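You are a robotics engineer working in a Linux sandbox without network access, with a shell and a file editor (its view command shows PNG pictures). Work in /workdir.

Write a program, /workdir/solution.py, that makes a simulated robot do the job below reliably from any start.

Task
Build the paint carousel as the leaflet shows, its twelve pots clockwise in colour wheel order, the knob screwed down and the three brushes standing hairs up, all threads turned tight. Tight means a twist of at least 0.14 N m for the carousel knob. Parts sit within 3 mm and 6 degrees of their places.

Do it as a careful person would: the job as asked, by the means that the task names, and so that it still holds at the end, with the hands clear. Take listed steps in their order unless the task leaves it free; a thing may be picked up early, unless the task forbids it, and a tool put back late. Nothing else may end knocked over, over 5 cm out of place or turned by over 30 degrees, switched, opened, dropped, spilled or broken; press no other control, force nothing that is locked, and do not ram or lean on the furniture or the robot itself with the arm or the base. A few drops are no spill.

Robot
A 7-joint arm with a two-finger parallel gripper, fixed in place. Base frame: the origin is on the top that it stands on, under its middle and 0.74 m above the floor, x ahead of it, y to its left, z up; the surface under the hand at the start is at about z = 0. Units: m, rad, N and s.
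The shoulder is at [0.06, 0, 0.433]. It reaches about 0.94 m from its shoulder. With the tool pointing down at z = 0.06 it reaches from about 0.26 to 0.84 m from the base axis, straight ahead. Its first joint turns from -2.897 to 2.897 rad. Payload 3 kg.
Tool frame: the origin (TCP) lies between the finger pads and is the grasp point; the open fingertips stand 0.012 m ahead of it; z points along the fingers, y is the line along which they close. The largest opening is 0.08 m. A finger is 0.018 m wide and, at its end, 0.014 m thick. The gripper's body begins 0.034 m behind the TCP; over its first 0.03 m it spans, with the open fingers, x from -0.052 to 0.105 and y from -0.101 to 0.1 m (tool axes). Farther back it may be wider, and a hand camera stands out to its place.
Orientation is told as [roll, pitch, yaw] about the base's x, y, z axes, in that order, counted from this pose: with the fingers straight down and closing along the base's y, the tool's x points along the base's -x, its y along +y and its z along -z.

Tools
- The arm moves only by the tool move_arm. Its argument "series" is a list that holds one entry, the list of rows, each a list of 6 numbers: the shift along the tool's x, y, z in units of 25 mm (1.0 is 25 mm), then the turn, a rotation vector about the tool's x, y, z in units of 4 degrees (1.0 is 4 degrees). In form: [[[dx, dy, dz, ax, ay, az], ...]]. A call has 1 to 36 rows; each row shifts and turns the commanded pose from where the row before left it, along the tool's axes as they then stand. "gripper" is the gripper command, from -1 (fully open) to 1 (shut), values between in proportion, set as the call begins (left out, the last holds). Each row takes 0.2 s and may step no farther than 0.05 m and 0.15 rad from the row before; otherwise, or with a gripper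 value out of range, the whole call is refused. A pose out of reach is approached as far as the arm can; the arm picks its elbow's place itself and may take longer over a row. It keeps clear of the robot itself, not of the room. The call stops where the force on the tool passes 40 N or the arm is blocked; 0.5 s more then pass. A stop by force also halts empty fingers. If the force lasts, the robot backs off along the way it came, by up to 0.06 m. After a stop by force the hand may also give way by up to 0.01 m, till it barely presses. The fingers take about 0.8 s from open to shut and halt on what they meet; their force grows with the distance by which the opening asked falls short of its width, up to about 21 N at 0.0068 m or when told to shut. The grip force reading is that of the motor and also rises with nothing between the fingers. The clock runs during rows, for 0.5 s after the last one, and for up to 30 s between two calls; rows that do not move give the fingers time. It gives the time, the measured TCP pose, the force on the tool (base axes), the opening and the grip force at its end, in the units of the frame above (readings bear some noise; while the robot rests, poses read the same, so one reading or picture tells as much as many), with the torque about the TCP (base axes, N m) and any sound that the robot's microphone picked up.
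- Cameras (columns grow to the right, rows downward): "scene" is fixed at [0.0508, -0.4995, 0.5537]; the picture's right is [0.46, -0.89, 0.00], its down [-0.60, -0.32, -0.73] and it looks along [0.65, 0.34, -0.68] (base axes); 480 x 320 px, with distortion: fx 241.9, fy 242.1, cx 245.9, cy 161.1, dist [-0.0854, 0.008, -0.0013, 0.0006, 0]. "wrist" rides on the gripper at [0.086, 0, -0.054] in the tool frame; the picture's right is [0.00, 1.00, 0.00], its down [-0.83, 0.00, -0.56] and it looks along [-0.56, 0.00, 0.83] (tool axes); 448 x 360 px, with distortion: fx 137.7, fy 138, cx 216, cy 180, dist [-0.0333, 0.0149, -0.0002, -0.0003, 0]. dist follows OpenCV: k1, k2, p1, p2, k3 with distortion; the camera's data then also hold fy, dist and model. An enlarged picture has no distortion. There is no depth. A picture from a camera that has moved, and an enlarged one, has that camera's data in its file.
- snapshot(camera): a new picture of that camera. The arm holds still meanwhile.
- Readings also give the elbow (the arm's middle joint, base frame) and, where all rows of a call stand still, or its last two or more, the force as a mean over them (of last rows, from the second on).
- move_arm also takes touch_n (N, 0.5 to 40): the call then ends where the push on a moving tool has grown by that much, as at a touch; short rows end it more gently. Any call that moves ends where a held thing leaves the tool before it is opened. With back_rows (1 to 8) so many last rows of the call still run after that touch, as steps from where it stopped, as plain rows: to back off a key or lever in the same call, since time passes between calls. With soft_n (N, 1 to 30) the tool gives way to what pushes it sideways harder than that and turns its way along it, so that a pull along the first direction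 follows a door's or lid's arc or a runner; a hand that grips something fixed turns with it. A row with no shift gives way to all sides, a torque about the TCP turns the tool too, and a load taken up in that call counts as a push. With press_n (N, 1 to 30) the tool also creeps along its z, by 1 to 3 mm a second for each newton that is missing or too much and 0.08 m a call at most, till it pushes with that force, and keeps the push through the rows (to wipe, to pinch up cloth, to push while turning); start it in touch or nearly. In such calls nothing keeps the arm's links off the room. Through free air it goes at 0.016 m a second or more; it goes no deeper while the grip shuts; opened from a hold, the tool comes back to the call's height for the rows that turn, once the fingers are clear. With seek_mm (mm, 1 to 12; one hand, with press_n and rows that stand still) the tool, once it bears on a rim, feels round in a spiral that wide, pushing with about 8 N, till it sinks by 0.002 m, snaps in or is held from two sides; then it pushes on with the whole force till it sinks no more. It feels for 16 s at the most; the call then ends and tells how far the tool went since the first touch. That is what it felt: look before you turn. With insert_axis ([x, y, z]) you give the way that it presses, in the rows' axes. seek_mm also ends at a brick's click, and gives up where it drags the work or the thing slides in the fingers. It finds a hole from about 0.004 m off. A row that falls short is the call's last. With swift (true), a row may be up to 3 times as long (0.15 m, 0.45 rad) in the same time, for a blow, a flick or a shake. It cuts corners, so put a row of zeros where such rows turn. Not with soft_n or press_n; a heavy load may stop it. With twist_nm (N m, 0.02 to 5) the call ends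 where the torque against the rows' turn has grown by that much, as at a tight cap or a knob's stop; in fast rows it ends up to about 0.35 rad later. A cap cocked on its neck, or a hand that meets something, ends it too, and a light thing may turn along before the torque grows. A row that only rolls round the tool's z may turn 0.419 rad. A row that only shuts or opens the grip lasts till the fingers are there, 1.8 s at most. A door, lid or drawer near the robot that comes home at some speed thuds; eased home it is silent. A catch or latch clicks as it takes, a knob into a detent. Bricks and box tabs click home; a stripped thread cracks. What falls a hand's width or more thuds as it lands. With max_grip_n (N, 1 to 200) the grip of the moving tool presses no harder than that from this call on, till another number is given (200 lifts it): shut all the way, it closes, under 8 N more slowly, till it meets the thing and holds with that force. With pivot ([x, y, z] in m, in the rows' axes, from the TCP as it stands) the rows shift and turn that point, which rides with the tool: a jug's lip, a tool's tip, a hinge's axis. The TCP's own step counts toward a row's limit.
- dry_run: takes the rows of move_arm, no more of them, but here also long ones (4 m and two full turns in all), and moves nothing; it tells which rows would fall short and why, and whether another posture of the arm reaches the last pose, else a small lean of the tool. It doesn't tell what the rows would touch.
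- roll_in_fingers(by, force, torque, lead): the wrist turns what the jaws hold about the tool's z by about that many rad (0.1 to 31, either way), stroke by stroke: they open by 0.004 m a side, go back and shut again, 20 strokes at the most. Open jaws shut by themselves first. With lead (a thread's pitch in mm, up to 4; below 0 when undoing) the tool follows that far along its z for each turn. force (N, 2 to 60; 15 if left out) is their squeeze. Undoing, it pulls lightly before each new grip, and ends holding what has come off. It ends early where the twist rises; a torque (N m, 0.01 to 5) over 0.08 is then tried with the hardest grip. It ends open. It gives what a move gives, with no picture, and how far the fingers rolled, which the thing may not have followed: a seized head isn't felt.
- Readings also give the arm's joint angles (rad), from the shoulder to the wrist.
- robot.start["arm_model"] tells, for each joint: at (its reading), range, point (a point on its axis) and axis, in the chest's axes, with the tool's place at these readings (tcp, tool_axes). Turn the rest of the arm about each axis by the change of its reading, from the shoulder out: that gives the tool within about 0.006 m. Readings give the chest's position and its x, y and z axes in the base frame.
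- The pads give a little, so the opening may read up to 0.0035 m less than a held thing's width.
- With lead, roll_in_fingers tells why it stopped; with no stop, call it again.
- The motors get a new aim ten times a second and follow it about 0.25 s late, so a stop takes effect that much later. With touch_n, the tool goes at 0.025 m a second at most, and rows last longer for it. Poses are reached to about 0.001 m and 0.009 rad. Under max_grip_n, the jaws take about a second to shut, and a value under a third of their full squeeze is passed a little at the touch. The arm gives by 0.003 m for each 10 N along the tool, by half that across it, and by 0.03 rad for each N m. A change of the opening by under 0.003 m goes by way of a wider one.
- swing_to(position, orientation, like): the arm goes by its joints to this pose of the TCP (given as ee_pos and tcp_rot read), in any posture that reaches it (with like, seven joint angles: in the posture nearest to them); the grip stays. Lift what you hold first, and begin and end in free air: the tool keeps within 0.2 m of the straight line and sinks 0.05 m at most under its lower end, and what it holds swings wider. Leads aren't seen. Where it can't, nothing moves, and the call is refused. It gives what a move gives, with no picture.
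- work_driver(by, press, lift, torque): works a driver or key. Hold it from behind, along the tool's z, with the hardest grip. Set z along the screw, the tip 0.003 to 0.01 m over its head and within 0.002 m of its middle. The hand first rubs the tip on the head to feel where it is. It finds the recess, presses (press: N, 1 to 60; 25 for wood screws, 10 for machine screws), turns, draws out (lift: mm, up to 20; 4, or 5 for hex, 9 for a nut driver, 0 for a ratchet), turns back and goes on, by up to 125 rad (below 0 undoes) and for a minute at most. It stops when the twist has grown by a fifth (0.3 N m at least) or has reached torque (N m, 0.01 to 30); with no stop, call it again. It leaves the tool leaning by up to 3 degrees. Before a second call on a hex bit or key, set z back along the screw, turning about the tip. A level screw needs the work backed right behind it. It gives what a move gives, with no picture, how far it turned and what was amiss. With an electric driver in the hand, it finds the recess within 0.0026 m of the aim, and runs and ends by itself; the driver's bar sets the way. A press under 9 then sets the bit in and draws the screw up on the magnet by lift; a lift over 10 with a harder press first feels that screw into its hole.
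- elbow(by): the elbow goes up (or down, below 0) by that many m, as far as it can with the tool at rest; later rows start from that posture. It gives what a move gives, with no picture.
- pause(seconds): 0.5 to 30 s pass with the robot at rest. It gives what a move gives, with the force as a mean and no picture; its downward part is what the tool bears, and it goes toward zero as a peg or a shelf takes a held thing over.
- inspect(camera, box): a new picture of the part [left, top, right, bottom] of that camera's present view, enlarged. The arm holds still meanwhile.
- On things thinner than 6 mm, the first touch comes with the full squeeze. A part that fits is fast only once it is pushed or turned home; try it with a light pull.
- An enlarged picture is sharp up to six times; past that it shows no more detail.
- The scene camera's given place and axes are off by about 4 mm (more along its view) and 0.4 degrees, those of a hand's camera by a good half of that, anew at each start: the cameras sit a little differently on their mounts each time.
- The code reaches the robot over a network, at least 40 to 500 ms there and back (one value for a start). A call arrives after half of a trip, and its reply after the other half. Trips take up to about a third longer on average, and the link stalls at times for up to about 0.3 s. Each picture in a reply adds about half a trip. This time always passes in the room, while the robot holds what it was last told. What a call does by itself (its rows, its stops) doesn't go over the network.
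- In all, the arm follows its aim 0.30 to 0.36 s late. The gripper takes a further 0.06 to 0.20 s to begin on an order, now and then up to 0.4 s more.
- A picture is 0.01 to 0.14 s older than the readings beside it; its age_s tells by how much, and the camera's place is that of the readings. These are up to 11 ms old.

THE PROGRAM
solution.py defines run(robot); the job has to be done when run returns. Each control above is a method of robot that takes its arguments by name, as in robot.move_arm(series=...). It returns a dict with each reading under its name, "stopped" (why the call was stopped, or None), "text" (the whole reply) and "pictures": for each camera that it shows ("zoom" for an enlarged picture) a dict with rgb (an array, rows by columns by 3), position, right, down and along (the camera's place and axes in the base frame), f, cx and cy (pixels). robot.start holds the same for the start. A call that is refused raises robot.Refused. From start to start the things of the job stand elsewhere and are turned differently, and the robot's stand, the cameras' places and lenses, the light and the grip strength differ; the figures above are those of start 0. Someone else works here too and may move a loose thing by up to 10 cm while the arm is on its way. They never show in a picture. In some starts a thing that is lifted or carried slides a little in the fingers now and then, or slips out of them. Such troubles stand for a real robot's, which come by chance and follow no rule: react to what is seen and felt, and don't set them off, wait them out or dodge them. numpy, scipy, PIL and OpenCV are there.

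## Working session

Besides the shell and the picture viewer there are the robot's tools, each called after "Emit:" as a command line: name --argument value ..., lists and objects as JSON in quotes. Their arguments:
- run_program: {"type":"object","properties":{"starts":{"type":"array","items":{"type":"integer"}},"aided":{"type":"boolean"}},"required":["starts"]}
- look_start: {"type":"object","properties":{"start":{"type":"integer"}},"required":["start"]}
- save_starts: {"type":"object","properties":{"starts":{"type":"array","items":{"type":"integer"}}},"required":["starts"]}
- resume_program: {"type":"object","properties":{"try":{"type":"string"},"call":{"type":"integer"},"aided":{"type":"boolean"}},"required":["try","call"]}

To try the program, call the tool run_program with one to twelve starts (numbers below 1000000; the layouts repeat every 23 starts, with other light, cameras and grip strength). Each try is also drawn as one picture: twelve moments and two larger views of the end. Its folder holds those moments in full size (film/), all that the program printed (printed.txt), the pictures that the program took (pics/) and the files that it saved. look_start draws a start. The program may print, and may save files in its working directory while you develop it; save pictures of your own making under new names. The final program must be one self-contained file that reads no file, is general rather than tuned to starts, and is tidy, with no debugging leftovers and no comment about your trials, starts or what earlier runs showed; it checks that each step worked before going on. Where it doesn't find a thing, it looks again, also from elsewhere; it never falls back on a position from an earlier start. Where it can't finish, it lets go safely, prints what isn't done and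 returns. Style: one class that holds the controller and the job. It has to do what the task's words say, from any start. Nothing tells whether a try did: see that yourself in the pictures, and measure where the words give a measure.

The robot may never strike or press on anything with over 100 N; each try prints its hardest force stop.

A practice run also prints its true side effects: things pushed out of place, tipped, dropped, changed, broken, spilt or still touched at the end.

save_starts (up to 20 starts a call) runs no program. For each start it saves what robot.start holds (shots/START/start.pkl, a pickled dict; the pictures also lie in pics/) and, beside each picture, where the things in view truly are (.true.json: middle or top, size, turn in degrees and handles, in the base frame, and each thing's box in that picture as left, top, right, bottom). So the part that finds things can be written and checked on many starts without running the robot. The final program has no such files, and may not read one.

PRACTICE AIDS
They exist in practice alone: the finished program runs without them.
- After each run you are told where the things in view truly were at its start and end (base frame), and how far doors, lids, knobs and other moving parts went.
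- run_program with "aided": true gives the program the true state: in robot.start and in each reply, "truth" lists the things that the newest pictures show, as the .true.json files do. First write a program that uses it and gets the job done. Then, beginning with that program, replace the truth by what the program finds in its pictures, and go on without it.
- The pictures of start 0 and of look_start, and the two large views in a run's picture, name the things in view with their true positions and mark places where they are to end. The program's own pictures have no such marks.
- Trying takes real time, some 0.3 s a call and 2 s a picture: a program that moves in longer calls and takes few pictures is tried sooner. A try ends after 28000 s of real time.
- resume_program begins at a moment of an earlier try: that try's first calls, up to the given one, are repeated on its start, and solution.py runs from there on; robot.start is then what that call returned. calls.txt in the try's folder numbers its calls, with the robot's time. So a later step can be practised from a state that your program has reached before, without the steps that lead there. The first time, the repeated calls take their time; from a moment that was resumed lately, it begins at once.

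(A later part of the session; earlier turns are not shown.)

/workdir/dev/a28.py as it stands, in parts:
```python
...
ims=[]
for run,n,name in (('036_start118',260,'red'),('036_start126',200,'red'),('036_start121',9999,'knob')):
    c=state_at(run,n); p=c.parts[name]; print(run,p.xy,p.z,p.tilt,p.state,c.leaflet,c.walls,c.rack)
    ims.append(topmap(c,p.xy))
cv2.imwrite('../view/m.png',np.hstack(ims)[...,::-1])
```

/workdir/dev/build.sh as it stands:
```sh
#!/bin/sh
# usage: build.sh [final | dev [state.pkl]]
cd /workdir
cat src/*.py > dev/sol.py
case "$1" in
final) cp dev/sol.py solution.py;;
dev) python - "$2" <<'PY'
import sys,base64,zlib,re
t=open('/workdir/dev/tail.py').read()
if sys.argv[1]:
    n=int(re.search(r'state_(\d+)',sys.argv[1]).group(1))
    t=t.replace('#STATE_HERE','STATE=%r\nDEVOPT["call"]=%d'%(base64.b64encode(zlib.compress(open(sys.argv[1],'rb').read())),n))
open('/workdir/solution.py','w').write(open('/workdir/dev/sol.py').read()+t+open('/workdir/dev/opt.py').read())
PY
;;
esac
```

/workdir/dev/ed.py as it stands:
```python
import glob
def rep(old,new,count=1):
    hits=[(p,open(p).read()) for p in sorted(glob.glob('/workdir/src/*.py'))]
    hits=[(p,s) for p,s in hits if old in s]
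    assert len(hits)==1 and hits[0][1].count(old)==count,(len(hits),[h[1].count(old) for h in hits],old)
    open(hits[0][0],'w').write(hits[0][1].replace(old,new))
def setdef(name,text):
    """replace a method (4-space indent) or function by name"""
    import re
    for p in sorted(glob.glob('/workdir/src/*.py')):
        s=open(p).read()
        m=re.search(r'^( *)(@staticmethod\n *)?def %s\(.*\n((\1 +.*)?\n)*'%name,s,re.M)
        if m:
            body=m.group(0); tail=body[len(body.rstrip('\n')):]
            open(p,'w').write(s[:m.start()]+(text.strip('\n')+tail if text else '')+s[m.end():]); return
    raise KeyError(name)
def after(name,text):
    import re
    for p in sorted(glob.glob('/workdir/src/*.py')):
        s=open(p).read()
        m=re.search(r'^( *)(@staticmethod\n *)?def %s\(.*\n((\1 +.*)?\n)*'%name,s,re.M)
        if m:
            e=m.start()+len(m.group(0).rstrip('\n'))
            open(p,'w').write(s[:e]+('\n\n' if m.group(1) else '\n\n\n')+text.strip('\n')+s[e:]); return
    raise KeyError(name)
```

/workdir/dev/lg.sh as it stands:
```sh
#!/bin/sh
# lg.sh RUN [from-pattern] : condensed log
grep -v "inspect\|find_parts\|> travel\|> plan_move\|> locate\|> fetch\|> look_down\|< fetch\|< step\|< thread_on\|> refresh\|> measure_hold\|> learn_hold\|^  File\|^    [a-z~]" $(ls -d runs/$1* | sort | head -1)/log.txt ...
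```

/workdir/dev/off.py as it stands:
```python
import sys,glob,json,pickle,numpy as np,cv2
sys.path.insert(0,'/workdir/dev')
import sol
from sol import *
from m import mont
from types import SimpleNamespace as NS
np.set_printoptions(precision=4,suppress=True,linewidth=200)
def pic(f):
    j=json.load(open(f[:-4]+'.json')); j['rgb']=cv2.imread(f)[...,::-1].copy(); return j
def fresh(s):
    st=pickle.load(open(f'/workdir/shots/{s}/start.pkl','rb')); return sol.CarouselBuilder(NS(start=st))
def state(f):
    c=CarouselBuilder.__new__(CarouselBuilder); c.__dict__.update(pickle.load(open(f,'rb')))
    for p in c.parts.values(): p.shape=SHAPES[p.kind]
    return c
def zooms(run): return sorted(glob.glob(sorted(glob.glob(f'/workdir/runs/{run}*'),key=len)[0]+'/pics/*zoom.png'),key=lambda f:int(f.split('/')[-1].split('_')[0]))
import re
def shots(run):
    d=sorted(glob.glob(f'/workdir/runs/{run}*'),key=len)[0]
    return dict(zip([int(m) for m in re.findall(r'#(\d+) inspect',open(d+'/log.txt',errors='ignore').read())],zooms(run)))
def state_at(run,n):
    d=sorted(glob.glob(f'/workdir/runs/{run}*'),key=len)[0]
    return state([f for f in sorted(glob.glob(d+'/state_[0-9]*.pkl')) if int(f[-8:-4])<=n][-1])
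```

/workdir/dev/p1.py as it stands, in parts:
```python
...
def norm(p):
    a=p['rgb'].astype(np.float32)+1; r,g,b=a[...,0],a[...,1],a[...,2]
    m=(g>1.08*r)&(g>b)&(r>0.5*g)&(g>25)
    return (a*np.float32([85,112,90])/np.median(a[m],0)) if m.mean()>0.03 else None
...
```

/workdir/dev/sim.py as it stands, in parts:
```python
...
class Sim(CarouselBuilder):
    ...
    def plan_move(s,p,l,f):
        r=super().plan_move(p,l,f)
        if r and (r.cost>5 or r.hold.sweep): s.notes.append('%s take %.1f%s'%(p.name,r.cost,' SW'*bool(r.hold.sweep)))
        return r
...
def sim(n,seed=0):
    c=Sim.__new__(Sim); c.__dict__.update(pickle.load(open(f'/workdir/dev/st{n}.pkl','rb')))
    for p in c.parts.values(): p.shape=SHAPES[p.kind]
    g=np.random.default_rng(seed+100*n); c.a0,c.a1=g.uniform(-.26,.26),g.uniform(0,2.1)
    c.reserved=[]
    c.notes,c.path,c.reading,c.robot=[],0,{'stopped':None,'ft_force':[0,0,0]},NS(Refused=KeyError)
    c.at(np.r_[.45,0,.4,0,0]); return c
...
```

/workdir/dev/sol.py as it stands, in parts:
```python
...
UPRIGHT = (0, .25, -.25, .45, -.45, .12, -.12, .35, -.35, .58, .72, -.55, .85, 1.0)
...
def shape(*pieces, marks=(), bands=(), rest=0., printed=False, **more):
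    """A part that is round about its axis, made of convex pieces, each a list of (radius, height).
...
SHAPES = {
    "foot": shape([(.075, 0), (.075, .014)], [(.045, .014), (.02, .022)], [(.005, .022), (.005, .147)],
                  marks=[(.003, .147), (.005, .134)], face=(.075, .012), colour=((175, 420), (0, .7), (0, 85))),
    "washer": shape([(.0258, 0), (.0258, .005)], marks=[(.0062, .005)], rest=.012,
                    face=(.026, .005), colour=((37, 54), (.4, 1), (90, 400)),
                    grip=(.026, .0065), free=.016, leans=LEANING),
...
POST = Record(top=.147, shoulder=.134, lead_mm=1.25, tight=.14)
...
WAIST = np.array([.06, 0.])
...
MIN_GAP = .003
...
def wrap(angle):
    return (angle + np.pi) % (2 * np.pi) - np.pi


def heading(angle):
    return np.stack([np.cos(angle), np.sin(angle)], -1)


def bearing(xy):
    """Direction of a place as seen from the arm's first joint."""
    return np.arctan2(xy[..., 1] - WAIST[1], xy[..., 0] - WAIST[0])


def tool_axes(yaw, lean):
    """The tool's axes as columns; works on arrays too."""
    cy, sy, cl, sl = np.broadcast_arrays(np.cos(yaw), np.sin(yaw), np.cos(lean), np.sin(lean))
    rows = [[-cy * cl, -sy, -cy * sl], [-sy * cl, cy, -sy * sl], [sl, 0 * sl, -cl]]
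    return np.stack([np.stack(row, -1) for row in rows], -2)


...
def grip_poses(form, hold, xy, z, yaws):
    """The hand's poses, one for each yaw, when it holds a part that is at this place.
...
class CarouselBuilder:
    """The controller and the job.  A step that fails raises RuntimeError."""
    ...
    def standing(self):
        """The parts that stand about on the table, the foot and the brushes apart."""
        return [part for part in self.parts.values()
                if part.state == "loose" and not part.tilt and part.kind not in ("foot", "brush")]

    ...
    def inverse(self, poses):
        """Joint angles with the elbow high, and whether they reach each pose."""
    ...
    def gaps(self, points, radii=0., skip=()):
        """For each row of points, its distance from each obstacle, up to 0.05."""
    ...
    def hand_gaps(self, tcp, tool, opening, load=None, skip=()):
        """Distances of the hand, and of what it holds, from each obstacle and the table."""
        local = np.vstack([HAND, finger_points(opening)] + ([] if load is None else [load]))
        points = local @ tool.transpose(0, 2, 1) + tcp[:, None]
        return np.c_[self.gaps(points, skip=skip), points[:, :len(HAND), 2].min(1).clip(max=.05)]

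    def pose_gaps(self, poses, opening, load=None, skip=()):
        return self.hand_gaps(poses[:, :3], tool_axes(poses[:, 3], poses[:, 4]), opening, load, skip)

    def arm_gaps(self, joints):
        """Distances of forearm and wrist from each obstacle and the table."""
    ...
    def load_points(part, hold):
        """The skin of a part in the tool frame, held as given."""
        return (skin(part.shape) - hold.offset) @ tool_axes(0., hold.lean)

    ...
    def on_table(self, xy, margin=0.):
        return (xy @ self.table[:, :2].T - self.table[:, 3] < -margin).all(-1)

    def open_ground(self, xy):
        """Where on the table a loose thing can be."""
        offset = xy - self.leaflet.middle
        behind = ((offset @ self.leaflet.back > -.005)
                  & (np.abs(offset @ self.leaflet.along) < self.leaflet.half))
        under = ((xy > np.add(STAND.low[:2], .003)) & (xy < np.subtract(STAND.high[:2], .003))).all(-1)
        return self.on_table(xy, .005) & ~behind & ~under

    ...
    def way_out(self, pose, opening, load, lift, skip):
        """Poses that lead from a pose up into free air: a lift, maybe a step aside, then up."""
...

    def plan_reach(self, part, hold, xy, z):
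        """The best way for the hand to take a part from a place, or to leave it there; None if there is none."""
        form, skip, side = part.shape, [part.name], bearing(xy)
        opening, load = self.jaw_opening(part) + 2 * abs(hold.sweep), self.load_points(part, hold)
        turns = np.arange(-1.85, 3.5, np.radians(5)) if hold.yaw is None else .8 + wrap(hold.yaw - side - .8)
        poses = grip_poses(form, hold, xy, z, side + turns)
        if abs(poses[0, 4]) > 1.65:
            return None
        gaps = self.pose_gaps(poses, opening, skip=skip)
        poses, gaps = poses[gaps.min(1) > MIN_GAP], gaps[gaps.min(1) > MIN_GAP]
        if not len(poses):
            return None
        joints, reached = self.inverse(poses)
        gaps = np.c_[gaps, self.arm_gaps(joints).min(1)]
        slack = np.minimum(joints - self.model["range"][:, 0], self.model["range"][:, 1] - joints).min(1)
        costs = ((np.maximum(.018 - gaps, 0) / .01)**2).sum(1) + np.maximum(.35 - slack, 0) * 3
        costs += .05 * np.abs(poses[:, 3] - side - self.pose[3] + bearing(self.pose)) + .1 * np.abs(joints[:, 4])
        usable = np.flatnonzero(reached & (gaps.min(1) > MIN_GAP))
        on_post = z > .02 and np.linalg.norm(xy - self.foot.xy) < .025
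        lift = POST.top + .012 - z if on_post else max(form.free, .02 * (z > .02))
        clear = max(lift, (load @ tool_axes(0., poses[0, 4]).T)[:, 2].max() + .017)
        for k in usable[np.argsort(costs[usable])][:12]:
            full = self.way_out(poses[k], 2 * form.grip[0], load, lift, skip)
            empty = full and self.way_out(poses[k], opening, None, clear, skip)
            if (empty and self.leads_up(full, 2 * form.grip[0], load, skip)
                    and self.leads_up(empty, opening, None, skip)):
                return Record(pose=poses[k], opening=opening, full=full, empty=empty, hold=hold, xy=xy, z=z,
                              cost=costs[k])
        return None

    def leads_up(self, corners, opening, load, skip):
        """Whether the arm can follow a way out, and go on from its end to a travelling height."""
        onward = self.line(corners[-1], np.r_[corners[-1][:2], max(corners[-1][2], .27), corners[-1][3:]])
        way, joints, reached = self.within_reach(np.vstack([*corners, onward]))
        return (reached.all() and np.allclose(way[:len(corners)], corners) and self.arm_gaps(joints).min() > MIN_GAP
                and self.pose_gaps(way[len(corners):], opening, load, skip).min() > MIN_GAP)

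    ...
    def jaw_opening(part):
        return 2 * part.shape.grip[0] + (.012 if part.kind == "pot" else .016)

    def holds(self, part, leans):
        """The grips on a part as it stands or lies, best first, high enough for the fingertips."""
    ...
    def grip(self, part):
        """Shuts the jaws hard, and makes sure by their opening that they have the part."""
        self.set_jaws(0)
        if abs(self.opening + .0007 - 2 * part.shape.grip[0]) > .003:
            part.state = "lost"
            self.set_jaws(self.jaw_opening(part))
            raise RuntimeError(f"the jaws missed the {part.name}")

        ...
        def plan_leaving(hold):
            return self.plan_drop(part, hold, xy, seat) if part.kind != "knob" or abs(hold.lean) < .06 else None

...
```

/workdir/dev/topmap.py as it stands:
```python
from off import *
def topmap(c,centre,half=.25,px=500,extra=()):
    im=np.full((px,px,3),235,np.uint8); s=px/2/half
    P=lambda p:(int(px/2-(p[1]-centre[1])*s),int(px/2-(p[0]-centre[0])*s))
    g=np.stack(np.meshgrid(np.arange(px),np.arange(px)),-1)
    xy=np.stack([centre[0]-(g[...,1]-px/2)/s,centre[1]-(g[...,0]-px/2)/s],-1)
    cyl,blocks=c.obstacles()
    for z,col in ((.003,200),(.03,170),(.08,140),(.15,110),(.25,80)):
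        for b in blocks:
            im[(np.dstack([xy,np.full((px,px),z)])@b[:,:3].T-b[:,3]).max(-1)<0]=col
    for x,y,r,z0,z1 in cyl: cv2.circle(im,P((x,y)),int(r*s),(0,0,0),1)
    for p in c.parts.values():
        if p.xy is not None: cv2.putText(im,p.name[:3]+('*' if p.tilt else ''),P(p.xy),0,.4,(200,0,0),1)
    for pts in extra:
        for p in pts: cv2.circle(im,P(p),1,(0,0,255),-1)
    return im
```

```bash
cd /workdir; sh dev/lg.sh 036_start119 "> sits block" 170 | grep -v "^#\|^fit search" | head -70; ls runs/036_start119/f0[56]*.jpg | tail -32 | xargs -n1 basename | tr '\n' ' '
```

```text
> sits block [ 0.352 -0.096] 0.0000 0.0080
fit fit_part [ 0.001  -0.0004  0.      0.     -0.      0.    ] support 0.70
< locate block@[ 0.3446 -0.0916] z0.0000 t0.00 f-1.98 s0.70  
fit fit_part [-0.0001 -0.0014  0.     -0.      0.      0.    ] support 0.72
< locate block@[ 0.3447 -0.0914] z0.0000 t0.00 f0.93 s0.72  
< sits False  
< move_aside   cpu 2.3
< mount   cpu 2.3
> step block lost
> find block
> swing [ 0.3756 -0.0384  0.2498  1.1824  0.35  ] [-0.019  -0.2476  0.0036  2.8755 -0.5091  0.7121 -0.7763]
< swing True  
> blobs [view,view] block 0.0200 [[-0.208 -0.716],[1.044 0.12 ]]
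< blobs [rec,rec]  
> examine block [ 0.3401 -0.1043]
> blobs [view] block 0.0200 [[ 0.2862 -0.1582],[ 0.3939 -0.0504]] 0.0010
< blobs [rec]  
fit fit_part [ 0.0006 -0.0013  0.0011  0.0001 -0.0043 -0.0151] support 0.72
fit fit_part [-0.0002 -0.0003  0.0013 -0.007  -0.0049 -0.0044] support 0.19
fit fit_part [-0.     -0.0002  0.0025 -0.0076 -0.002   0.0118] support 0.16
fit fit_part [-0.0001 -0.0004  0.0006 -0.0239 -0.0068 -0.0079] support 0.13
fit fit_part [-0.0003 -0.0008  0.0013 -0.0395 -0.0041 -0.0012] support 0.14
fit fit_part [-0.     -0.0008  0.0002  0.0031  0.0069 -0.0219] support 0.18
< locate block@[ 0.3449 -0.0921] z0.0000 t0.00 f-3.13 s0.72  
> face_is_blank view block@[ 0.3449 -0.0921] z0.0000 t0.00 f-3.13 s0.72
< face_is_blank True  
< examine True  
> step block loose
> mount block
> place_for block
< place_for [[ 0.476 -0.34 ],0.0950,0.1470]  
> move_aside block
> take block [14] fn
< plan_move plan([ 0.3449 -0.0921  0.03    2.8115 -0.55  ] cost 0.05 z 0.000 tilt -3.14 n1/1)  cpu 2.0
> follow_moves
< follow_moves False  
> measure_part block
fit fit_part [ 0.0008 -0.0008  0.     -0.     -0.     -0.01  ] support 0.78
< locate block@[ 0.3445 -0.0917] z0.0000 t3.14 f-1.08 s0.78  
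< learn_hold  hold([ 0.0043 -0.001   0.0095] 2.587) 
< take True  cpu 2.3
> put_down [6]
> bring fn
> swing [ 0.3624 -0.0977  0.1082 -0.0732  1.0158] [-0.2327  0.6429 -0.0017  2.2095 -0.1409  1.3016 -0.0482]
< swing True  
fit measure_hold [ 0.0061 -0.0015  0.0095  2.5866] support 0.67
< measure_hold True hold([ 0.0001 -0.0001  0.0089] 2.587) 
fit measure_hold [ 0.0001 -0.      0.0089  2.5866] support 0.97
< measure_hold False hold([ 0.0001 -0.0001  0.0089] 2.587) 
< bring plan([ 0.3631 -0.0959  0.029   0.014   1.0158] cost 11.04 z 0.000 tilt -1.57 n1/1)  
> lower 0.0000 True
> release plan([ 0.3631 -0.0959  0.029   0.014   1.0158] cost 11.04 z 0.000 tilt -1.57 n1/1) 0.0000 loose
< move_aside   cpu 2.7
< mount   cpu 2.7
> step block lost
> find block
> blobs [view,view] block 0.0200 [[-0.208 -0.716],[1.044 0.12 ]]
< blobs []  
> swing [ 0.3715 -0.1238  0.276   2.1824  0.    ] [-0.3788 -0.3572 -0.      2.9152  0.      0.5835 -2.5609]
< swing True  
> blobs [view,view] block 0.0200 [[-0.208 -0.716],[1.044 0.12 ]]
< blobs [rec,rec,rec]  
> examine block [ 0.3455 -0.0938]
> swing [ 0.3097 -0.0429  0.1645  2.1825  0.35  ] [-0.3018 -0.0058 -0.0007  2.9721 -2.0302  0.2357 -0.4733]
< swing True  
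> blobs [view] block 0.0200 [[ 0.2916 -0.1477],[ 0.3994 -0.04  ]] 0.0010
< blobs [rec]  
> swing [ 0.3628 -0.1216  0.1799  1.9255  0.    ] [-0.3822  0.0078 -0.      2.9444 -0.      0.1895 -2.3074]
< swing True  
fit fit_part [-0.0004 -0.0005  0.0004  0.0062 -0.0059  0.0283] support 0.86
f0514_measure_hold.jpg f0521_read_wheel.jpg f0524_sight_post.jpg f0529_fit_part.jpg f0533_search_hold.jpg f0538_measure_hold.jpg f0541_measure_hold.jpg f0548_fit_part.jpg f0553_fit_part.jpg f0557_search_hold.jpg f0563_sight_post.jpg f0565_read_wheel.jpg f0578_fit_part.jpg f0581_search_hold.jpg f0590_measure_hold.jpg f0597_fit_part.jpg f0599_fit_part.jpg f0613_fit_part.jpg f0618_search_hold.jpg f0626_measure_hold.jpg f0626_search_hold.jpg f0628_measure_hold.jpg f0654_fit_part.jpg f0657_search_hold.jpg f0665_measure_hold.jpg f0665_search_hold.jpg f0672_fit_part.jpg f0677_fit_part.jpg f0681_search_hold.jpg f0686_measure_hold.jpg f0689_measure_hold.jpg f0698_fit_part.jpg 
```

```bash
cd /workdir/dev; cat > hard.py <<'E'
from sim import *
def cases(n,count,seed):
    g=np.random.default_rng(seed*1000+n); out=[]
    while len(out)<count:
        c=sim(n); w,t=c.parts['washer'],c.parts['turntable']
        w.state=t.state='mounted'; w.xy=t.xy=c.foot.xy; w.z,t.z=.022,.027
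        for p in c.parts.values():
            if p.state=='loose' and p.kind!='brush' and np.linalg.norm(p.xy-c.foot.xy)<.16: p.state,p.xy='lost',None
        L=[p for p in c.standing()]; p=L[g.integers(len(L))]
        for q in c.pots:
            if q is p: break
            q.state,q.xy='lost',None
        xy=p.xy+g.uniform(.03,.1)*heading(g.uniform(0,7))
        if not c.open_ground(xy) or not c.on_table(xy,.03): continue
        if c.gaps(np.array([[[*xy,.003],[*xy,.02],[*xy,.035]]]),p.shape.radius,[p.name]).min()<.008: continue
        p.xy=xy; out.append((c,p))
    return out
if __name__=='__main__':
    bad=[];N=0
    for n in range(int(sys.argv[1]),23,2):
        for c,p in cases(n,30,1):
            N+=1
            if CarouselBuilder.plan_move(c,p,UPRIGHT,lambda h:Record(cost=0)) is None:
                print(n,p.name,p.xy,flush=True); d=dict(c.__dict__); d.pop('robot'); bad.append((d,p.name))
    print(len(bad),N); pickle.dump(bad,open(f'hard{sys.argv[1]}.pkl','wb'))
E
(time python hard.py 0 > h0.txt) 2>&1 | grep real & python hard.py 1 > h1.txt; wait; cat h0.txt h1.txt
```

```text
real	3m10.458s
2 green [0.8458 0.361 ]
2 red [0.5227 0.5866]
2 indigo [0.701 0.662]
2 indigo [0.5348 0.6024]
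2 indigo [0.666  0.6621]
8 yellow [0.1476 0.1356]
18 violet [ 0.1509 -0.0281]
18 violet [ 0.1527 -0.0546]
8 360
5 teal [0.7181 0.6263]
5 coral [0.8277 0.4541]
9 coral [0.7749 0.4946]
9 blue [0.6298 0.6447]
9 sleeve [0.1521 0.1987]
9 blue [0.6149 0.6684]
11 green [ 0.1597 -0.0118]
13 teal [0.721  0.5699]
13 teal [0.6594 0.6405]
15 orange [ 0.1526 -0.0403]
15 yellow [0.6583 0.1168]
15 orange [ 0.1548 -0.0724]
19 violet [0.792  0.5037]
19 red [0.7197 0.5719]
19 violet [0.7298 0.5882]
21 red [ 0.149  -0.0952]
16 330
```

```bash
cd /workdir/dev; cat > a29.py <<'E'
from topmap import *
from sim import Sim
def load():
    out=[]
    for k in (0,1):
        for d,name in pickle.load(open(f'hard{k}.pkl','rb')):
            c=CarouselBuilder.__new__(CarouselBuilder); c.__dict__.update(d)
            for p in c.parts.values(): p.shape=SHAPES[p.kind]
            if np.linalg.norm(c.parts[name].xy-WAIST)<.86: out.append((c,c.parts[name]))
    for run,n in (('036_start118',260),('036_start126',200)):
        c=state_at(run,n); out.append((c,c.parts['red']))
    return out
if __name__=='__main__':
    ims=[]
    for c,p in load():
        im=topmap(c,p.xy,.2,280); cv2.putText(im,'%.3f'%np.linalg.norm(p.xy-WAIST),(3,15),0,.5,(0,0,255),1); im[:,:2]=255; im[:2]=255; ims.append(im)
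    while len(ims)%5: ims.append(ims[0]*0)
    cv2.imwrite('../view/m.png',np.vstack([np.hstack(ims[i:i+5]) for i in range(0,len(ims),5)])[...,::-1])
E
python a29.py
```

```text
(no output)
```

View /workdir/view/m.png

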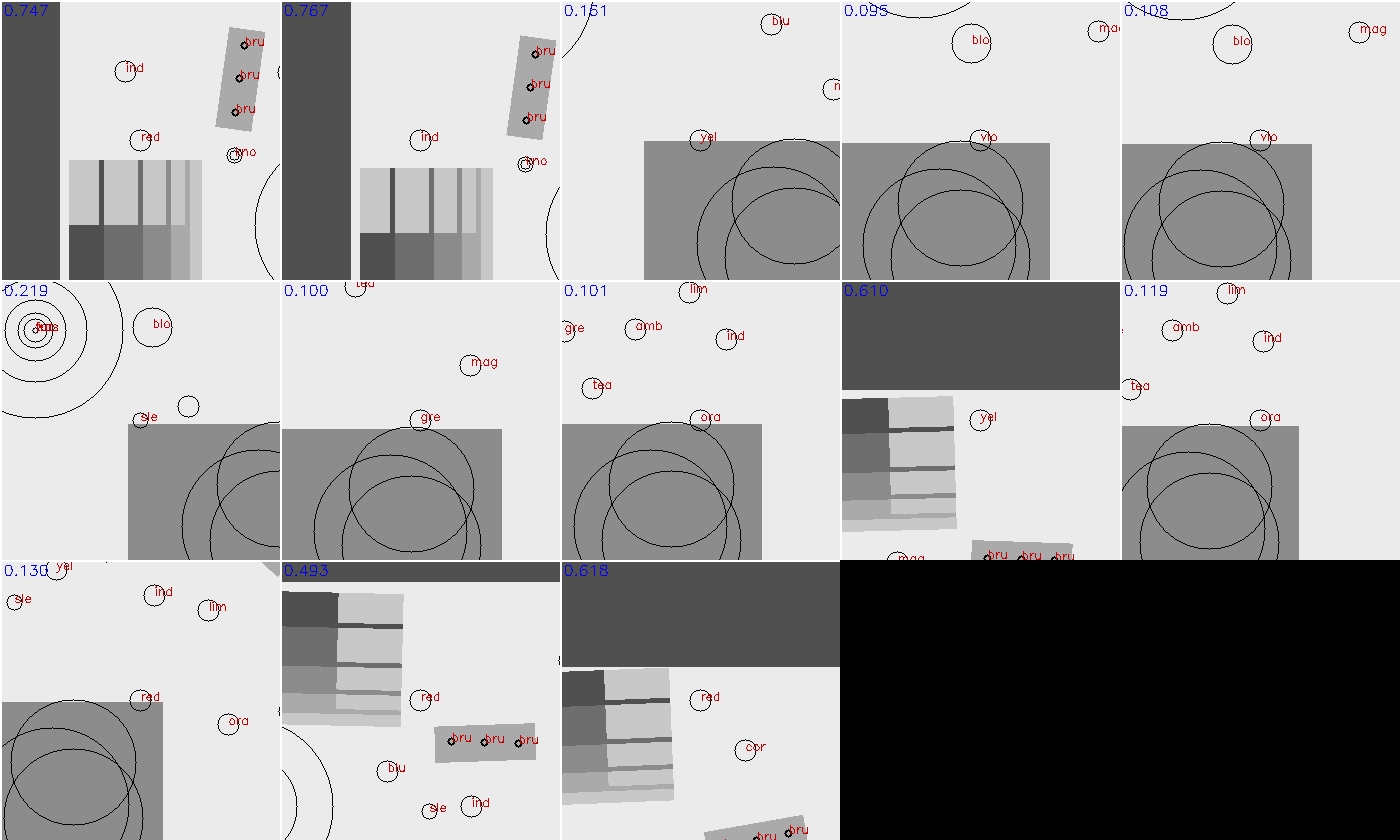

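```bash
cd /workdir/dev; cat > a30.py <<'E'
from a29 import *
for c,p in load():
    if np.linalg.norm(p.xy-WAIST)<.3: continue
    c.reserved=[]; c.held=None
    print(p.name,p.xy)
    for label,rolls,rises,sweeps in (('plain',[0],[0],[0]),('rise',[0],[.008,.014],[0]),('sweep',[0],[0],[-.017,.017]),('sweep+rise',[0],[.008,.014],[-.017,.017]),('roll.15',[-.15,.15],[0,.006],[0]),('roll.3',[-.3,.3],[0,.006],[0]),('roll.5',[-.5,.5],[0.004],[0])):
        best=[]
        for roll in rolls:
          for rise in rises:
            for sw in sweeps:
              for lean in np.arange(-.6,1.21,.1):
                yaws=bearing(p.xy)+np.arange(-1.85,3.5,np.radians(3))
                tool=tool_axes(yaws,lean)@Rotation.from_rotvec([roll,0,0]).as_matrix()
                tcp=np.r_[p.xy,.038+rise]+sw*tool[:,:,1]
                g=c.hand_gaps(tcp,tool,.046+2*abs(sw),skip=[p.name]).min(1)
                k=g.argmax(); best.append((round(g[k],4),round(yaws[k]-bearing(p.xy),2),round(lean,2),roll,rise,sw))
        print('  ',label,[tuple(map(float,b)) for b in sorted(best)[::-1][:3]])
E
python a30.py
```

```text
red [0.5227 0.5866]
   plain [(0.0117, 0.3, 0.4, 0.0, 0.0, 0.0), (0.0094, 2.02, -0.6, 0.0, 0.0, 0.0), (0.0082, -1.22, 1.0, 0.0, 0.0, 0.0)]
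   rise [(0.0112, -1.17, 1.1, 0.0, 0.014, 0.0), (0.0097, 0.24, 0.4, 0.0, 0.008, 0.0), (0.0094, 0.24, 0.4, 0.0, 0.014, 0.0)]
   sweep [(0.0172, 0.24, 0.4, 0.0, 0.0, -0.017), (0.0137, -0.02, 0.3, 0.0, 0.0, -0.017), (0.0126, 0.3, 0.5, 0.0, 0.0, -0.017)]
   sweep+rise [(0.0149, 0.19, 0.4, 0.0, 0.008, -0.017), (0.0127, 0.14, 0.4, 0.0, 0.014, -0.017), (0.0126, 0.3, 0.5, 0.0, 0.014, -0.017)]
   roll.15 [(0.0139, 0.3, 0.4, -0.15, 0.006, 0.0), (0.0134, 1.82, -0.6, -0.15, 0.0, 0.0), (0.0124, 0.24, 0.4, -0.15, 0.0, 0.0)]
   roll.3 [(0.0156, 0.24, 0.4, -0.3, 0.006, 0.0), (0.0152, -0.12, 0.3, -0.3, 0.0, 0.0), (0.0147, 0.19, 0.4, -0.3, 0.0, 0.0)]
   roll.5 [(0.0165, 0.09, 0.4, -0.5, 0.004, 0.0), (0.0149, 3.23, -0.5, 0.5, 0.004, 0.0), (0.0145, 3.28, -0.4, 0.5, 0.004, 0.0)]
indigo [0.5348 0.6024]
   plain [(0.0125, -1.33, 0.9, 0.0, 0.0, 0.0), (0.0119, 0.4, 0.3, 0.0, 0.0, 0.0), (0.0095, -1.27, 1.0, 0.0, 0.0, 0.0)]
   rise [(0.0152, -1.33, 1.1, 0.0, 0.014, 0.0), (0.0139, -1.33, 1.0, 0.0, 0.014, 0.0), (0.0139, -1.33, 1.0, 0.0, 0.008, 0.0)]
   sweep [(0.0175, 0.4, 0.3, 0.0, 0.0, -0.017), (0.0152, 2.13, -0.6, 0.0, 0.0, 0.017), (0.0152, 0.19, 0.2, 0.0, 0.0, -0.017)]
   sweep+rise [(0.017, -1.01, 1.0, 0.0, 0.014, -0.017), (0.0161, 0.4, 0.3, 0.0, 0.008, -0.017), (0.0157, 0.35, 0.3, 0.0, 0.014, -0.017)]
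   roll.15 [(0.0174, 0.45, 0.3, -0.15, 0.0, 0.0), (0.0152, 0.45, 0.3, -0.15, 0.006, 0.0), (0.014, -1.54, 0.9, 0.15, 0.006, 0.0)]
   roll.3 [(0.0167, 0.4, 0.3, -0.3, 0.0, 0.0), (0.0159, -1.69, 0.9, 0.3, 0.006, 0.0), (0.0159, -1.69, 0.9, 0.3, 0.0, 0.0)]
   roll.5 [(0.0179, 0.03, 0.3, -0.5, 0.004, 0.0), (0.0171, 3.07, -0.3, 0.5, 0.004, 0.0), (0.0145, -1.85, 0.9, 0.5, 0.004, 0.0)]
yellow [0.6583 0.1168]
   plain [(0.0031, 2.97, 1.1, 0.0, 0.0, 0.0), (0.0023, 2.97, 1.0, 0.0, 0.0, 0.0), (0.0016, -0.17, -0.3, 0.0, 0.0, 0.0)]
   rise [(0.0022, 2.91, 1.1, 0.0, 0.008, 0.0), (0.0017, 2.91, 1.0, 0.0, 0.008, 0.0), (0.001, -0.28, -0.4, 0.0, 0.008, 0.0)]
   sweep [(0.0056, -0.17, -0.4, 0.0, 0.0, -0.017), (0.0055, -0.23, -0.3, 0.0, 0.0, -0.017), (0.0034, -0.28, -0.5, 0.0, 0.0, -0.017)]
   sweep+rise [(0.0055, -0.23, -0.3, 0.0, 0.014, -0.017), (0.0055, -0.23, -0.3, 0.0, 0.008, -0.017), (0.0039, -0.23, -0.4, 0.0, 0.008, -0.017)]
   roll.15 [(0.0054, -0.23, -0.3, -0.15, 0.0, 0.0), (0.0053, -0.28, -0.3, -0.15, 0.006, 0.0), (0.004, -0.33, -0.4, -0.15, 0.0, 0.0)]
   roll.3 [(0.0063, -0.44, -0.3, -0.3, 0.006, 0.0), (0.0063, -0.44, -0.3, -0.3, 0.0, 0.0), (0.0034, -0.49, -0.4, -0.3, 0.0, 0.0)]
   roll.5 [(0.0048, -0.54, -0.2, -0.5, 0.004, 0.0), (0.0028, -0.65, -0.3, -0.5, 0.004, 0.0), (0.0025, 2.39, 1.0, 0.5, 0.004, 0.0)]
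red [0.5333 0.1376]
   plain [(0.0066, -0.75, 0.8, 0.0, 0.0, 0.0), (0.0066, -0.75, 0.7, 0.0, 0.0, 0.0), (0.006, -0.91, 1.1, 0.0, 0.0, 0.0)]
   rise [(0.0056, -0.91, 0.9, 0.0, 0.008, 0.0), (0.0056, -0.96, 1.1, 0.0, 0.008, 0.0), (0.0056, -0.96, 1.0, 0.0, 0.008, 0.0)]
   sweep [(0.0098, -0.59, 1.0, 0.0, 0.0, 0.017), (0.0095, -0.65, 0.9, 0.0, 0.0, 0.017), (0.0093, -0.65, 0.8, 0.0, 0.0, 0.017)]
   sweep+rise [(0.0113, -0.75, 1.0, 0.0, 0.008, 0.017), (0.011, -0.75, 1.0, 0.0, 0.014, 0.017), (0.011, -0.75, 0.9, 0.0, 0.008, 0.017)]
   roll.15 [(0.0084, -1.01, 0.7, 0.15, 0.006, 0.0), (0.0081, -1.01, 0.8, 0.15, 0.006, 0.0), (0.0076, -1.01, 1.0, 0.15, 0.0, 0.0)]
   roll.3 [(0.0094, -1.01, 0.8, 0.3, 0.0, 0.0), (0.0093, -1.06, 0.9, 0.3, 0.0, 0.0), (0.0091, -1.06, 0.7, 0.3, 0.006, 0.0)]
   roll.5 [(0.0066, -1.38, 1.0, 0.5, 0.004, 0.0), (0.0064, -1.33, 1.1, 0.5, 0.004, 0.0), (0.006, -1.27, 0.8, 0.5, 0.004, 0.0)]
red [0.6496 0.1855]
   plain [(0.0035, -0.33, -0.2, 0.0, 0.0, 0.0), (0.0001, -0.28, -0.1, 0.0, 0.0, 0.0), (-0.0002, -0.28, -0.3, 0.0, 0.0, 0.0)]
   rise [(0.0018, -0.38, -0.2, 0.0, 0.008, 0.0), (0.0011, -0.44, -0.2, 0.0, 0.014, 0.0), (0.0001, -0.28, -0.1, 0.0, 0.014, 0.0)]
   sweep [(0.0069, -0.44, -0.3, 0.0, 0.0, -0.017), (0.0057, -0.54, -0.2, 0.0, 0.0, -0.017), (0.0033, -0.49, -0.4, 0.0, 0.0, -0.017)]
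   sweep+rise [(0.0058, -0.54, -0.2, 0.0, 0.014, -0.017), (0.0057, -0.54, -0.2, 0.0, 0.008, -0.017), (0.0049, -0.49, -0.3, 0.0, 0.008, -0.017)]
   roll.15 [(0.0055, -0.54, -0.3, -0.15, 0.0, 0.0), (0.0048, -0.38, -0.2, -0.15, 0.0, 0.0), (0.0044, -0.44, -0.2, -0.15, 0.006, 0.0)]
   roll.3 [(0.006, -0.59, -0.2, -0.3, 0.0, 0.0), (0.0058, -0.59, -0.2, -0.3, 0.006, 0.0), (0.003, -0.65, -0.3, -0.3, 0.0, 0.0)]
   roll.5 [(0.0046, -0.65, -0.1, -0.5, 0.004, 0.0), (0.0014, -0.7, -0.0, -0.5, 0.004, 0.0), (0.0007, -0.33, -0.2, -0.5, 0.004, 0.0)]
```

```bash
cd /workdir/dev; cat > a31.py <<'E'
from a29 import *
for c,p in load():
    if np.linalg.norm(p.xy-WAIST)<.3: continue
    c.reserved=[]; c.held=None
    print(p.name,p.xy)
    for hold in c.holds(p,np.arange(-.6,1.21,.05)):
        form, skip, side = p.shape, [p.name], bearing(p.xy)
        opening, load = c.jaw_opening(p) + 2 * abs(hold.sweep), c.load_points(p, hold)
        poses=grip_poses(form,hold,p.xy,0,side+np.arange(-1.85,3.5,np.radians(2.5)))
        g=c.pose_gaps(poses,opening,skip=skip).min(1); poses,g=poses[g>.003],g[g>.003]
        if not len(poses): continue
        j,r=c.inverse(poses); ag=c.arm_gaps(j).min(1); ok=r&(ag>.003)
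        if not ok.any(): continue
        res=[]
        for k in np.flatnonzero(ok)[np.argsort(-g[ok])][:4]:
            clear = max(form.free, (load @ tool_axes(0., poses[0, 4]).T)[:, 2].max() + .017)
            full=c.way_out(poses[k],2*form.grip[0],load,form.free,skip); empty=c.way_out(poses[k],opening,None,clear,skip)
            res.append('%.2f g%.1f %s%s'%(poses[k,3]-side,g[k]*1e3,'-' if not full else 'F' if c.leads_up(full,2*form.grip[0],load,skip) else 'f','-' if not empty else 'E' if c.leads_up(empty,opening,None,skip) else 'e'))
        print('   lean %.2f sw %.3f'%(hold.lean,hold.sweep),res)
E
python a31.py
```

```text
red [0.5227 0.5866]
   lean -0.60 sw 0.000 ['1.73 g3.7 fe']
   lean -0.55 sw 0.000 ['1.77 g4.1 fe']
   lean -0.50 sw 0.000 ['1.82 g4.4 f-']
   lean -0.45 sw 0.000 ['1.90 g5.5 --', '1.86 g4.7 --']
   lean -0.40 sw 0.000 ['1.95 g3.2 --']
   lean 0.20 sw 0.000 ['-1.11 g3.6 --', '-1.06 g3.1 --', '-1.15 g3.0 --']
   lean 0.25 sw 0.000 ['-1.15 g3.8 --', '-1.11 g3.4 --']
   lean 0.30 sw 0.000 ['-1.20 g3.5 --', '-1.15 g3.3 --']
   lean 0.35 sw 0.000 ['-1.24 g3.3 --']
   lean 0.40 sw 0.000 ['-1.28 g3.1 --']
   lean 0.15 sw -0.017 ['-0.37 g5.4 f-', '-0.32 g5.2 f-', '-0.41 g4.7 f-']
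indigo [0.5348 0.6024]
   lean -0.55 sw 0.017 ['1.77 g4.0 f-']
   lean -0.50 sw 0.017 ['1.82 g3.7 f-', '1.77 g3.3 f-']
   lean -0.45 sw 0.017 ['1.86 g4.8 fe', '1.82 g3.9 f-']
   lean -0.40 sw 0.017 ['1.86 g7.7 f-', '1.90 g6.9 f-', '1.82 g5.0 f-']
   lean -0.35 sw 0.017 ['1.95 g6.3 f-', '1.90 g5.2 f-', '1.82 g4.2 f-', '1.86 g4.2 F-']
   lean -0.30 sw 0.017 ['2.03 g4.7 --', '1.90 g4.2 --', '1.99 g3.5 f-', '1.86 g3.2 --']
   lean -0.25 sw 0.017 ['2.12 g3.2 --']
   lean 0.10 sw -0.017 ['-1.06 g3.9 --', '-1.11 g3.7 --']
   lean 0.15 sw -0.017 ['-1.11 g6.7 --', '-1.15 g5.5 --', '-1.06 g4.7 --', '-1.20 g4.3 --']
   lean 0.20 sw -0.017 ['-1.15 g8.0 --', '-1.20 g7.1 --', '-1.11 g5.1 --', '-1.24 g4.3 --']
   lean 0.25 sw -0.017 ['-1.20 g8.0 --', '-1.24 g6.1 --', '-1.15 g5.3 --', '-1.28 g3.3 --']
   lean 0.30 sw -0.017 ['-1.24 g7.2 --', '-1.20 g5.2 --', '-1.28 g5.1 --']
   lean 0.35 sw -0.017 ['-1.28 g6.9 --', '-1.24 g4.8 --', '-1.33 g4.2 --']
yellow [0.6583 0.1168]
   lean -0.35 sw -0.017 ['-0.19 g7.7 F-', '-0.15 g6.7 F-', '-0.10 g4.4 --']
   lean -0.30 sw -0.017 ['-0.19 g5.5 F-', '-0.15 g4.0 --']
red [0.5333 0.1376]
   lean -0.55 sw 0.000 ['2.21 g3.3 --', '2.25 g3.2 --']
   lean 0.55 sw 0.000 ['-0.93 g3.3 --', '-0.89 g3.2 --']
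   lean 0.55 sw 0.017 ['-1.06 g5.8 --', '-1.02 g4.6 --', '-1.11 g3.5 --']
red [0.6496 0.1855]
   lean -0.35 sw -0.017 ['-0.41 g3.9 --']
   lean -0.30 sw -0.017 ['-0.37 g4.9 --', '-0.32 g3.3 --']
   lean -0.25 sw -0.017 ['-0.37 g7.5 F-', '-0.32 g5.9 --', '-0.28 g4.6 --']
   lean -0.20 sw -0.017 ['-0.41 g5.3 F-', '-0.37 g5.2 F-', '-0.32 g5.1 F-', '-0.28 g4.3 --']
```

```bash
cd /workdir; cp -r src dev/src_bak_2010; cd dev; cat > e40.py <<'E'
from ed import *
setdef('plan_reach','''
    def grips(self, part, hold, xy, z, step=.087):
        """The clear poses in which the hand can hold a part at a place, as (cost, pose), best first."""
        side = bearing(xy)
        turns = np.arange(-1.85, 3.5, step) if hold.yaw is None else .8 + wrap(hold.yaw - side - .8)
        poses = grip_poses(part.shape, hold, xy, z, side + turns)
        gaps = self.pose_gaps(poses, self.jaw_opening(part) + 2 * abs(hold.sweep), skip=[part.name])
        poses, gaps = poses[gaps.min(1) > MIN_GAP], gaps[gaps.min(1) > MIN_GAP]
        if not len(poses) or abs(poses[0, 4]) > 1.65:
            return []
        joints, reached = self.inverse(poses)
        gaps = np.c_[gaps, self.arm_gaps(joints).min(1)]
        slack = np.minimum(joints - self.model["range"][:, 0], self.model["range"][:, 1] - joints).min(1)
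        costs = ((np.maximum(.018 - gaps, 0) / .01)**2).sum(1) + np.maximum(.35 - slack, 0) * 3
        costs += .05 * np.abs(poses[:, 3] - side - self.pose[3] + bearing(self.pose)) + .1 * np.abs(joints[:, 4])
        return [(costs[k], poses[k]) for k in np.argsort(costs) if reached[k] and gaps[k].min() > MIN_GAP]

    def plan_reach(self, part, hold, xy, z):
        """The best way for the hand to take a part from a place, or to leave it there; None if there is none."""
        form, skip = part.shape, [part.name]
        opening, load = self.jaw_opening(part) + 2 * abs(hold.sweep), self.load_points(part, hold)
        on_post = z > .02 and np.linalg.norm(xy - self.foot.xy) < .025
        lift = POST.top + .012 - z if on_post else max(form.free, .02 * (z > .02))
        for cost, pose in self.grips(part, hold, xy, z)[:12]:
            clear = max(lift, (load @ tool_axes(0., pose[4]).T)[:, 2].max() + .017)
            full = self.way_out(pose, 2 * form.grip[0], load, lift, skip)
            empty = full and self.way_out(pose, opening, None, clear, skip)
            if (empty and self.leads_up(full, 2 * form.grip[0], load, skip)
                    and self.leads_up(empty, opening, None, skip)):
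                return Record(pose=pose, opening=opening, full=full, empty=empty, hold=hold, xy=xy, z=z, cost=cost)
        return None
''')
after('way_out','''
    def wriggle_out(self, start, opening, load, skip):
        """As way_out, for the tightest places: searches in small shifts and turns, the roomiest first."""
        unit = np.array([.005, .005, .005, .035, .035])
        moves = np.mgrid[-1:2, -1:2, :2, -1:2, -1:2].reshape(5, -1).T
        moves = moves[np.abs(moves).sum(1) <= 2]
        ways, front = {(0,) * 5: [start]}, [(0., (0,) * 5)]
        for _ in range(70):
            parents = [front.pop()[1] for _ in front[:4]]
            children = {child: parent for parent in parents for child in map(tuple, parent + moves)
                        if child not in ways}
            if not children:
                break
            cells = list(children)
            poses = start + unit * cells
            gaps = self.pose_gaps(poses, opening, load, skip).min(1)
            gaps[gaps > MIN_GAP] *= .999
            joints, reached = self.inverse(poses)
            gaps = np.minimum(gaps, self.arm_gaps(joints).min(1)) * reached
            scores = np.minimum(gaps, .02) + .15 * np.linalg.norm(poses[:, :3] - start[:3], axis=1)
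            ways.update({cell: ways[children[cell]] + [pose] for cell, pose in zip(cells, poses)})
            front = sorted(front + [(scores[k], cells[k]) for k in np.flatnonzero(gaps > MIN_GAP)])
            best = np.argmax(scores * (gaps > .012))
            if gaps[best] > .012 and self.leads_up([poses[best]], opening, load, skip):
                return ways[cells[best]]
        return None
''')
rep("            gaps[gaps > MIN_GAP] *= .999\n","")
after('plan_move','''
    def plan_tight(self, part, plan_leaving):
        """As plan_move, for a part so hemmed in that the hand has to wriggle in and out."""
        form = part.shape
        grips = [(cost + bool(hold.sweep), pose, hold) for hold in self.holds(part, np.arange(-.6, 1.21, .05))
                 for cost, pose in self.grips(part, hold, part.xy, part.z, .044)[:1]]
        for cost, pose, hold in sorted(grips, key=lambda grip: grip[0])[:10]:
            opening = self.jaw_opening(part) + 2 * abs(hold.sweep)
            empty = self.wriggle_out(pose, opening, None, [])
            full = empty and self.wriggle_out(pose + [0, 0, form.free, 0, 0], 2 * form.grip[0],
                                              self.load_points(part, hold), [part.name])
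            if full and plan_leaving(hold):
                return Record(pose=pose, opening=opening, full=full, empty=empty, hold=hold, cost=cost)
        return None
''')
E
python e40.py; cd ..; sh dev/build.sh; cd dev; cat > a32.py <<'E'
from a29 import *
import time
for c,p in load():
    if np.linalg.norm(p.xy-WAIST)<.3 and len(sys.argv)<2: continue
    c.reserved=[]; c.held=None; t=time.time()
    r=c.plan_tight(p,lambda h:Record(cost=0))
    print(p.name,p.xy,'%.1fs'%(time.time()-t), r and (r.pose,r.cost,r.hold.sweep,len(r.empty),len(r.full)))
    if r:
        print('  e',r.empty[-1]-r.pose,(c.pose_gaps(np.array(r.empty),r.opening).min(1)*1e3).round(0))
        print('  f',r.full[-1]-r.pose,(c.pose_gaps(np.array(r.full),.034,c.load_points(p,r.hold),[p.name]).min(1)*1e3).round(0))
E
python a32.py
```

```text
red [0.5227 0.5866] 4.3s (array([ 0.5227,  0.5866,  0.038 , -0.3311,  0.35  ]), np.float64(2.414332588256938), 0.0, 21, 23)
  e [ 0.065  0.005  0.05  -0.35  -0.21 ] [ 3.  4.  5.  4.  4.  4.  4.  5.  7. 10. 11. 12. 14. 16. 17. 17. 18. 19. 20. 21. 21.]
  f [ 0.06   0.005  0.068 -0.42  -0.245] [ 1.  5.  7.  9. 11. 13. 14. 15. 16. 16. 17. 17. 18. 18. 18. 19. 19. 18. 18. 18. 19. 20. 20.]
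indigo [0.5348 0.6024] 3.4s (array([ 0.5293,  0.5863,  0.038 , -0.3307,  0.3   ]), np.float64(2.5297917478776704), -0.017, 16, 15)
  e [ 0.05   0.005  0.04  -0.35  -0.035] [ 6.  9. 11. 12. 13. 14. 15. 16. 16. 16. 18. 19. 19. 19. 21. 23.]
  f [ 0.05   0.005  0.038 -0.35  -0.035] [ 4.  8. 10. 12. 13. 14. 15. 16. 17. 18. 18. 19. 19. 21. 23.]
yellow [0.6583 0.1168] 2.8s (array([ 0.6593,  0.0998,  0.038 ,  0.0588, -0.35  ]), np.float64(4.872913197811426), -0.017, 34, 17)
  e [-0.085 -0.05   0.    -0.56   0.595] [ 6.  5.  7.  6.  6.  6.  6.  4.  5.  5.  6.  8.  8. 10.  9.  9. 10. 11. 11. 11. 12. 11. 13. 12. 14. 15. 14. 17. 16. 17. 18. 20. 20. 20.]
  f [-0.02  -0.065  0.008 -0.385  0.07 ] [ 3.  6.  7.  6.  8.  9.  9. 10. 12. 12. 13. 16. 15. 16. 17. 19. 20.]
red [0.5333 0.1376] 5.0s (array([ 0.5447,  0.1503,  0.048 , -0.7311,  0.55  ]), np.float64(5.056619416833015), 0.017, 22, 21)
  e [ 0.025 -0.08   0.025  0.07  -0.245] [ 4.  5.  8. 10. 10. 11. 11. 12. 13. 15. 14. 14. 14. 17. 18. 20. 21. 21. 21. 20. 19. 22.]
  f [ 0.025 -0.075  0.023  0.035 -0.245] [ 1.  3.  8. 11. 11. 12. 13. 14. 13. 15. 15. 14. 14. 17. 19. 22. 22. 21. 20. 20. 20.]
red [0.6496 0.1855] 2.5s (array([ 0.6495,  0.1685,  0.038 , -0.0053, -0.2   ]), np.float64(4.6747077500482765), -0.017, 23, 15)
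  e [-0.05  -0.05   0.005 -0.28   0.35 ] [ 5.  6.  6.  6.  6.  6.  7.  7.  7.  6.  7.  5.  5.  5.  4.  4.  4.  5.  5.  7.  7. 11. 12.]
  f [-0.015 -0.06   0.008 -0.35  -0.035] [ 4.  5.  5.  6.  6.  7.  7.  8. 11. 11. 12. 15. 15. 16. 17.]
```

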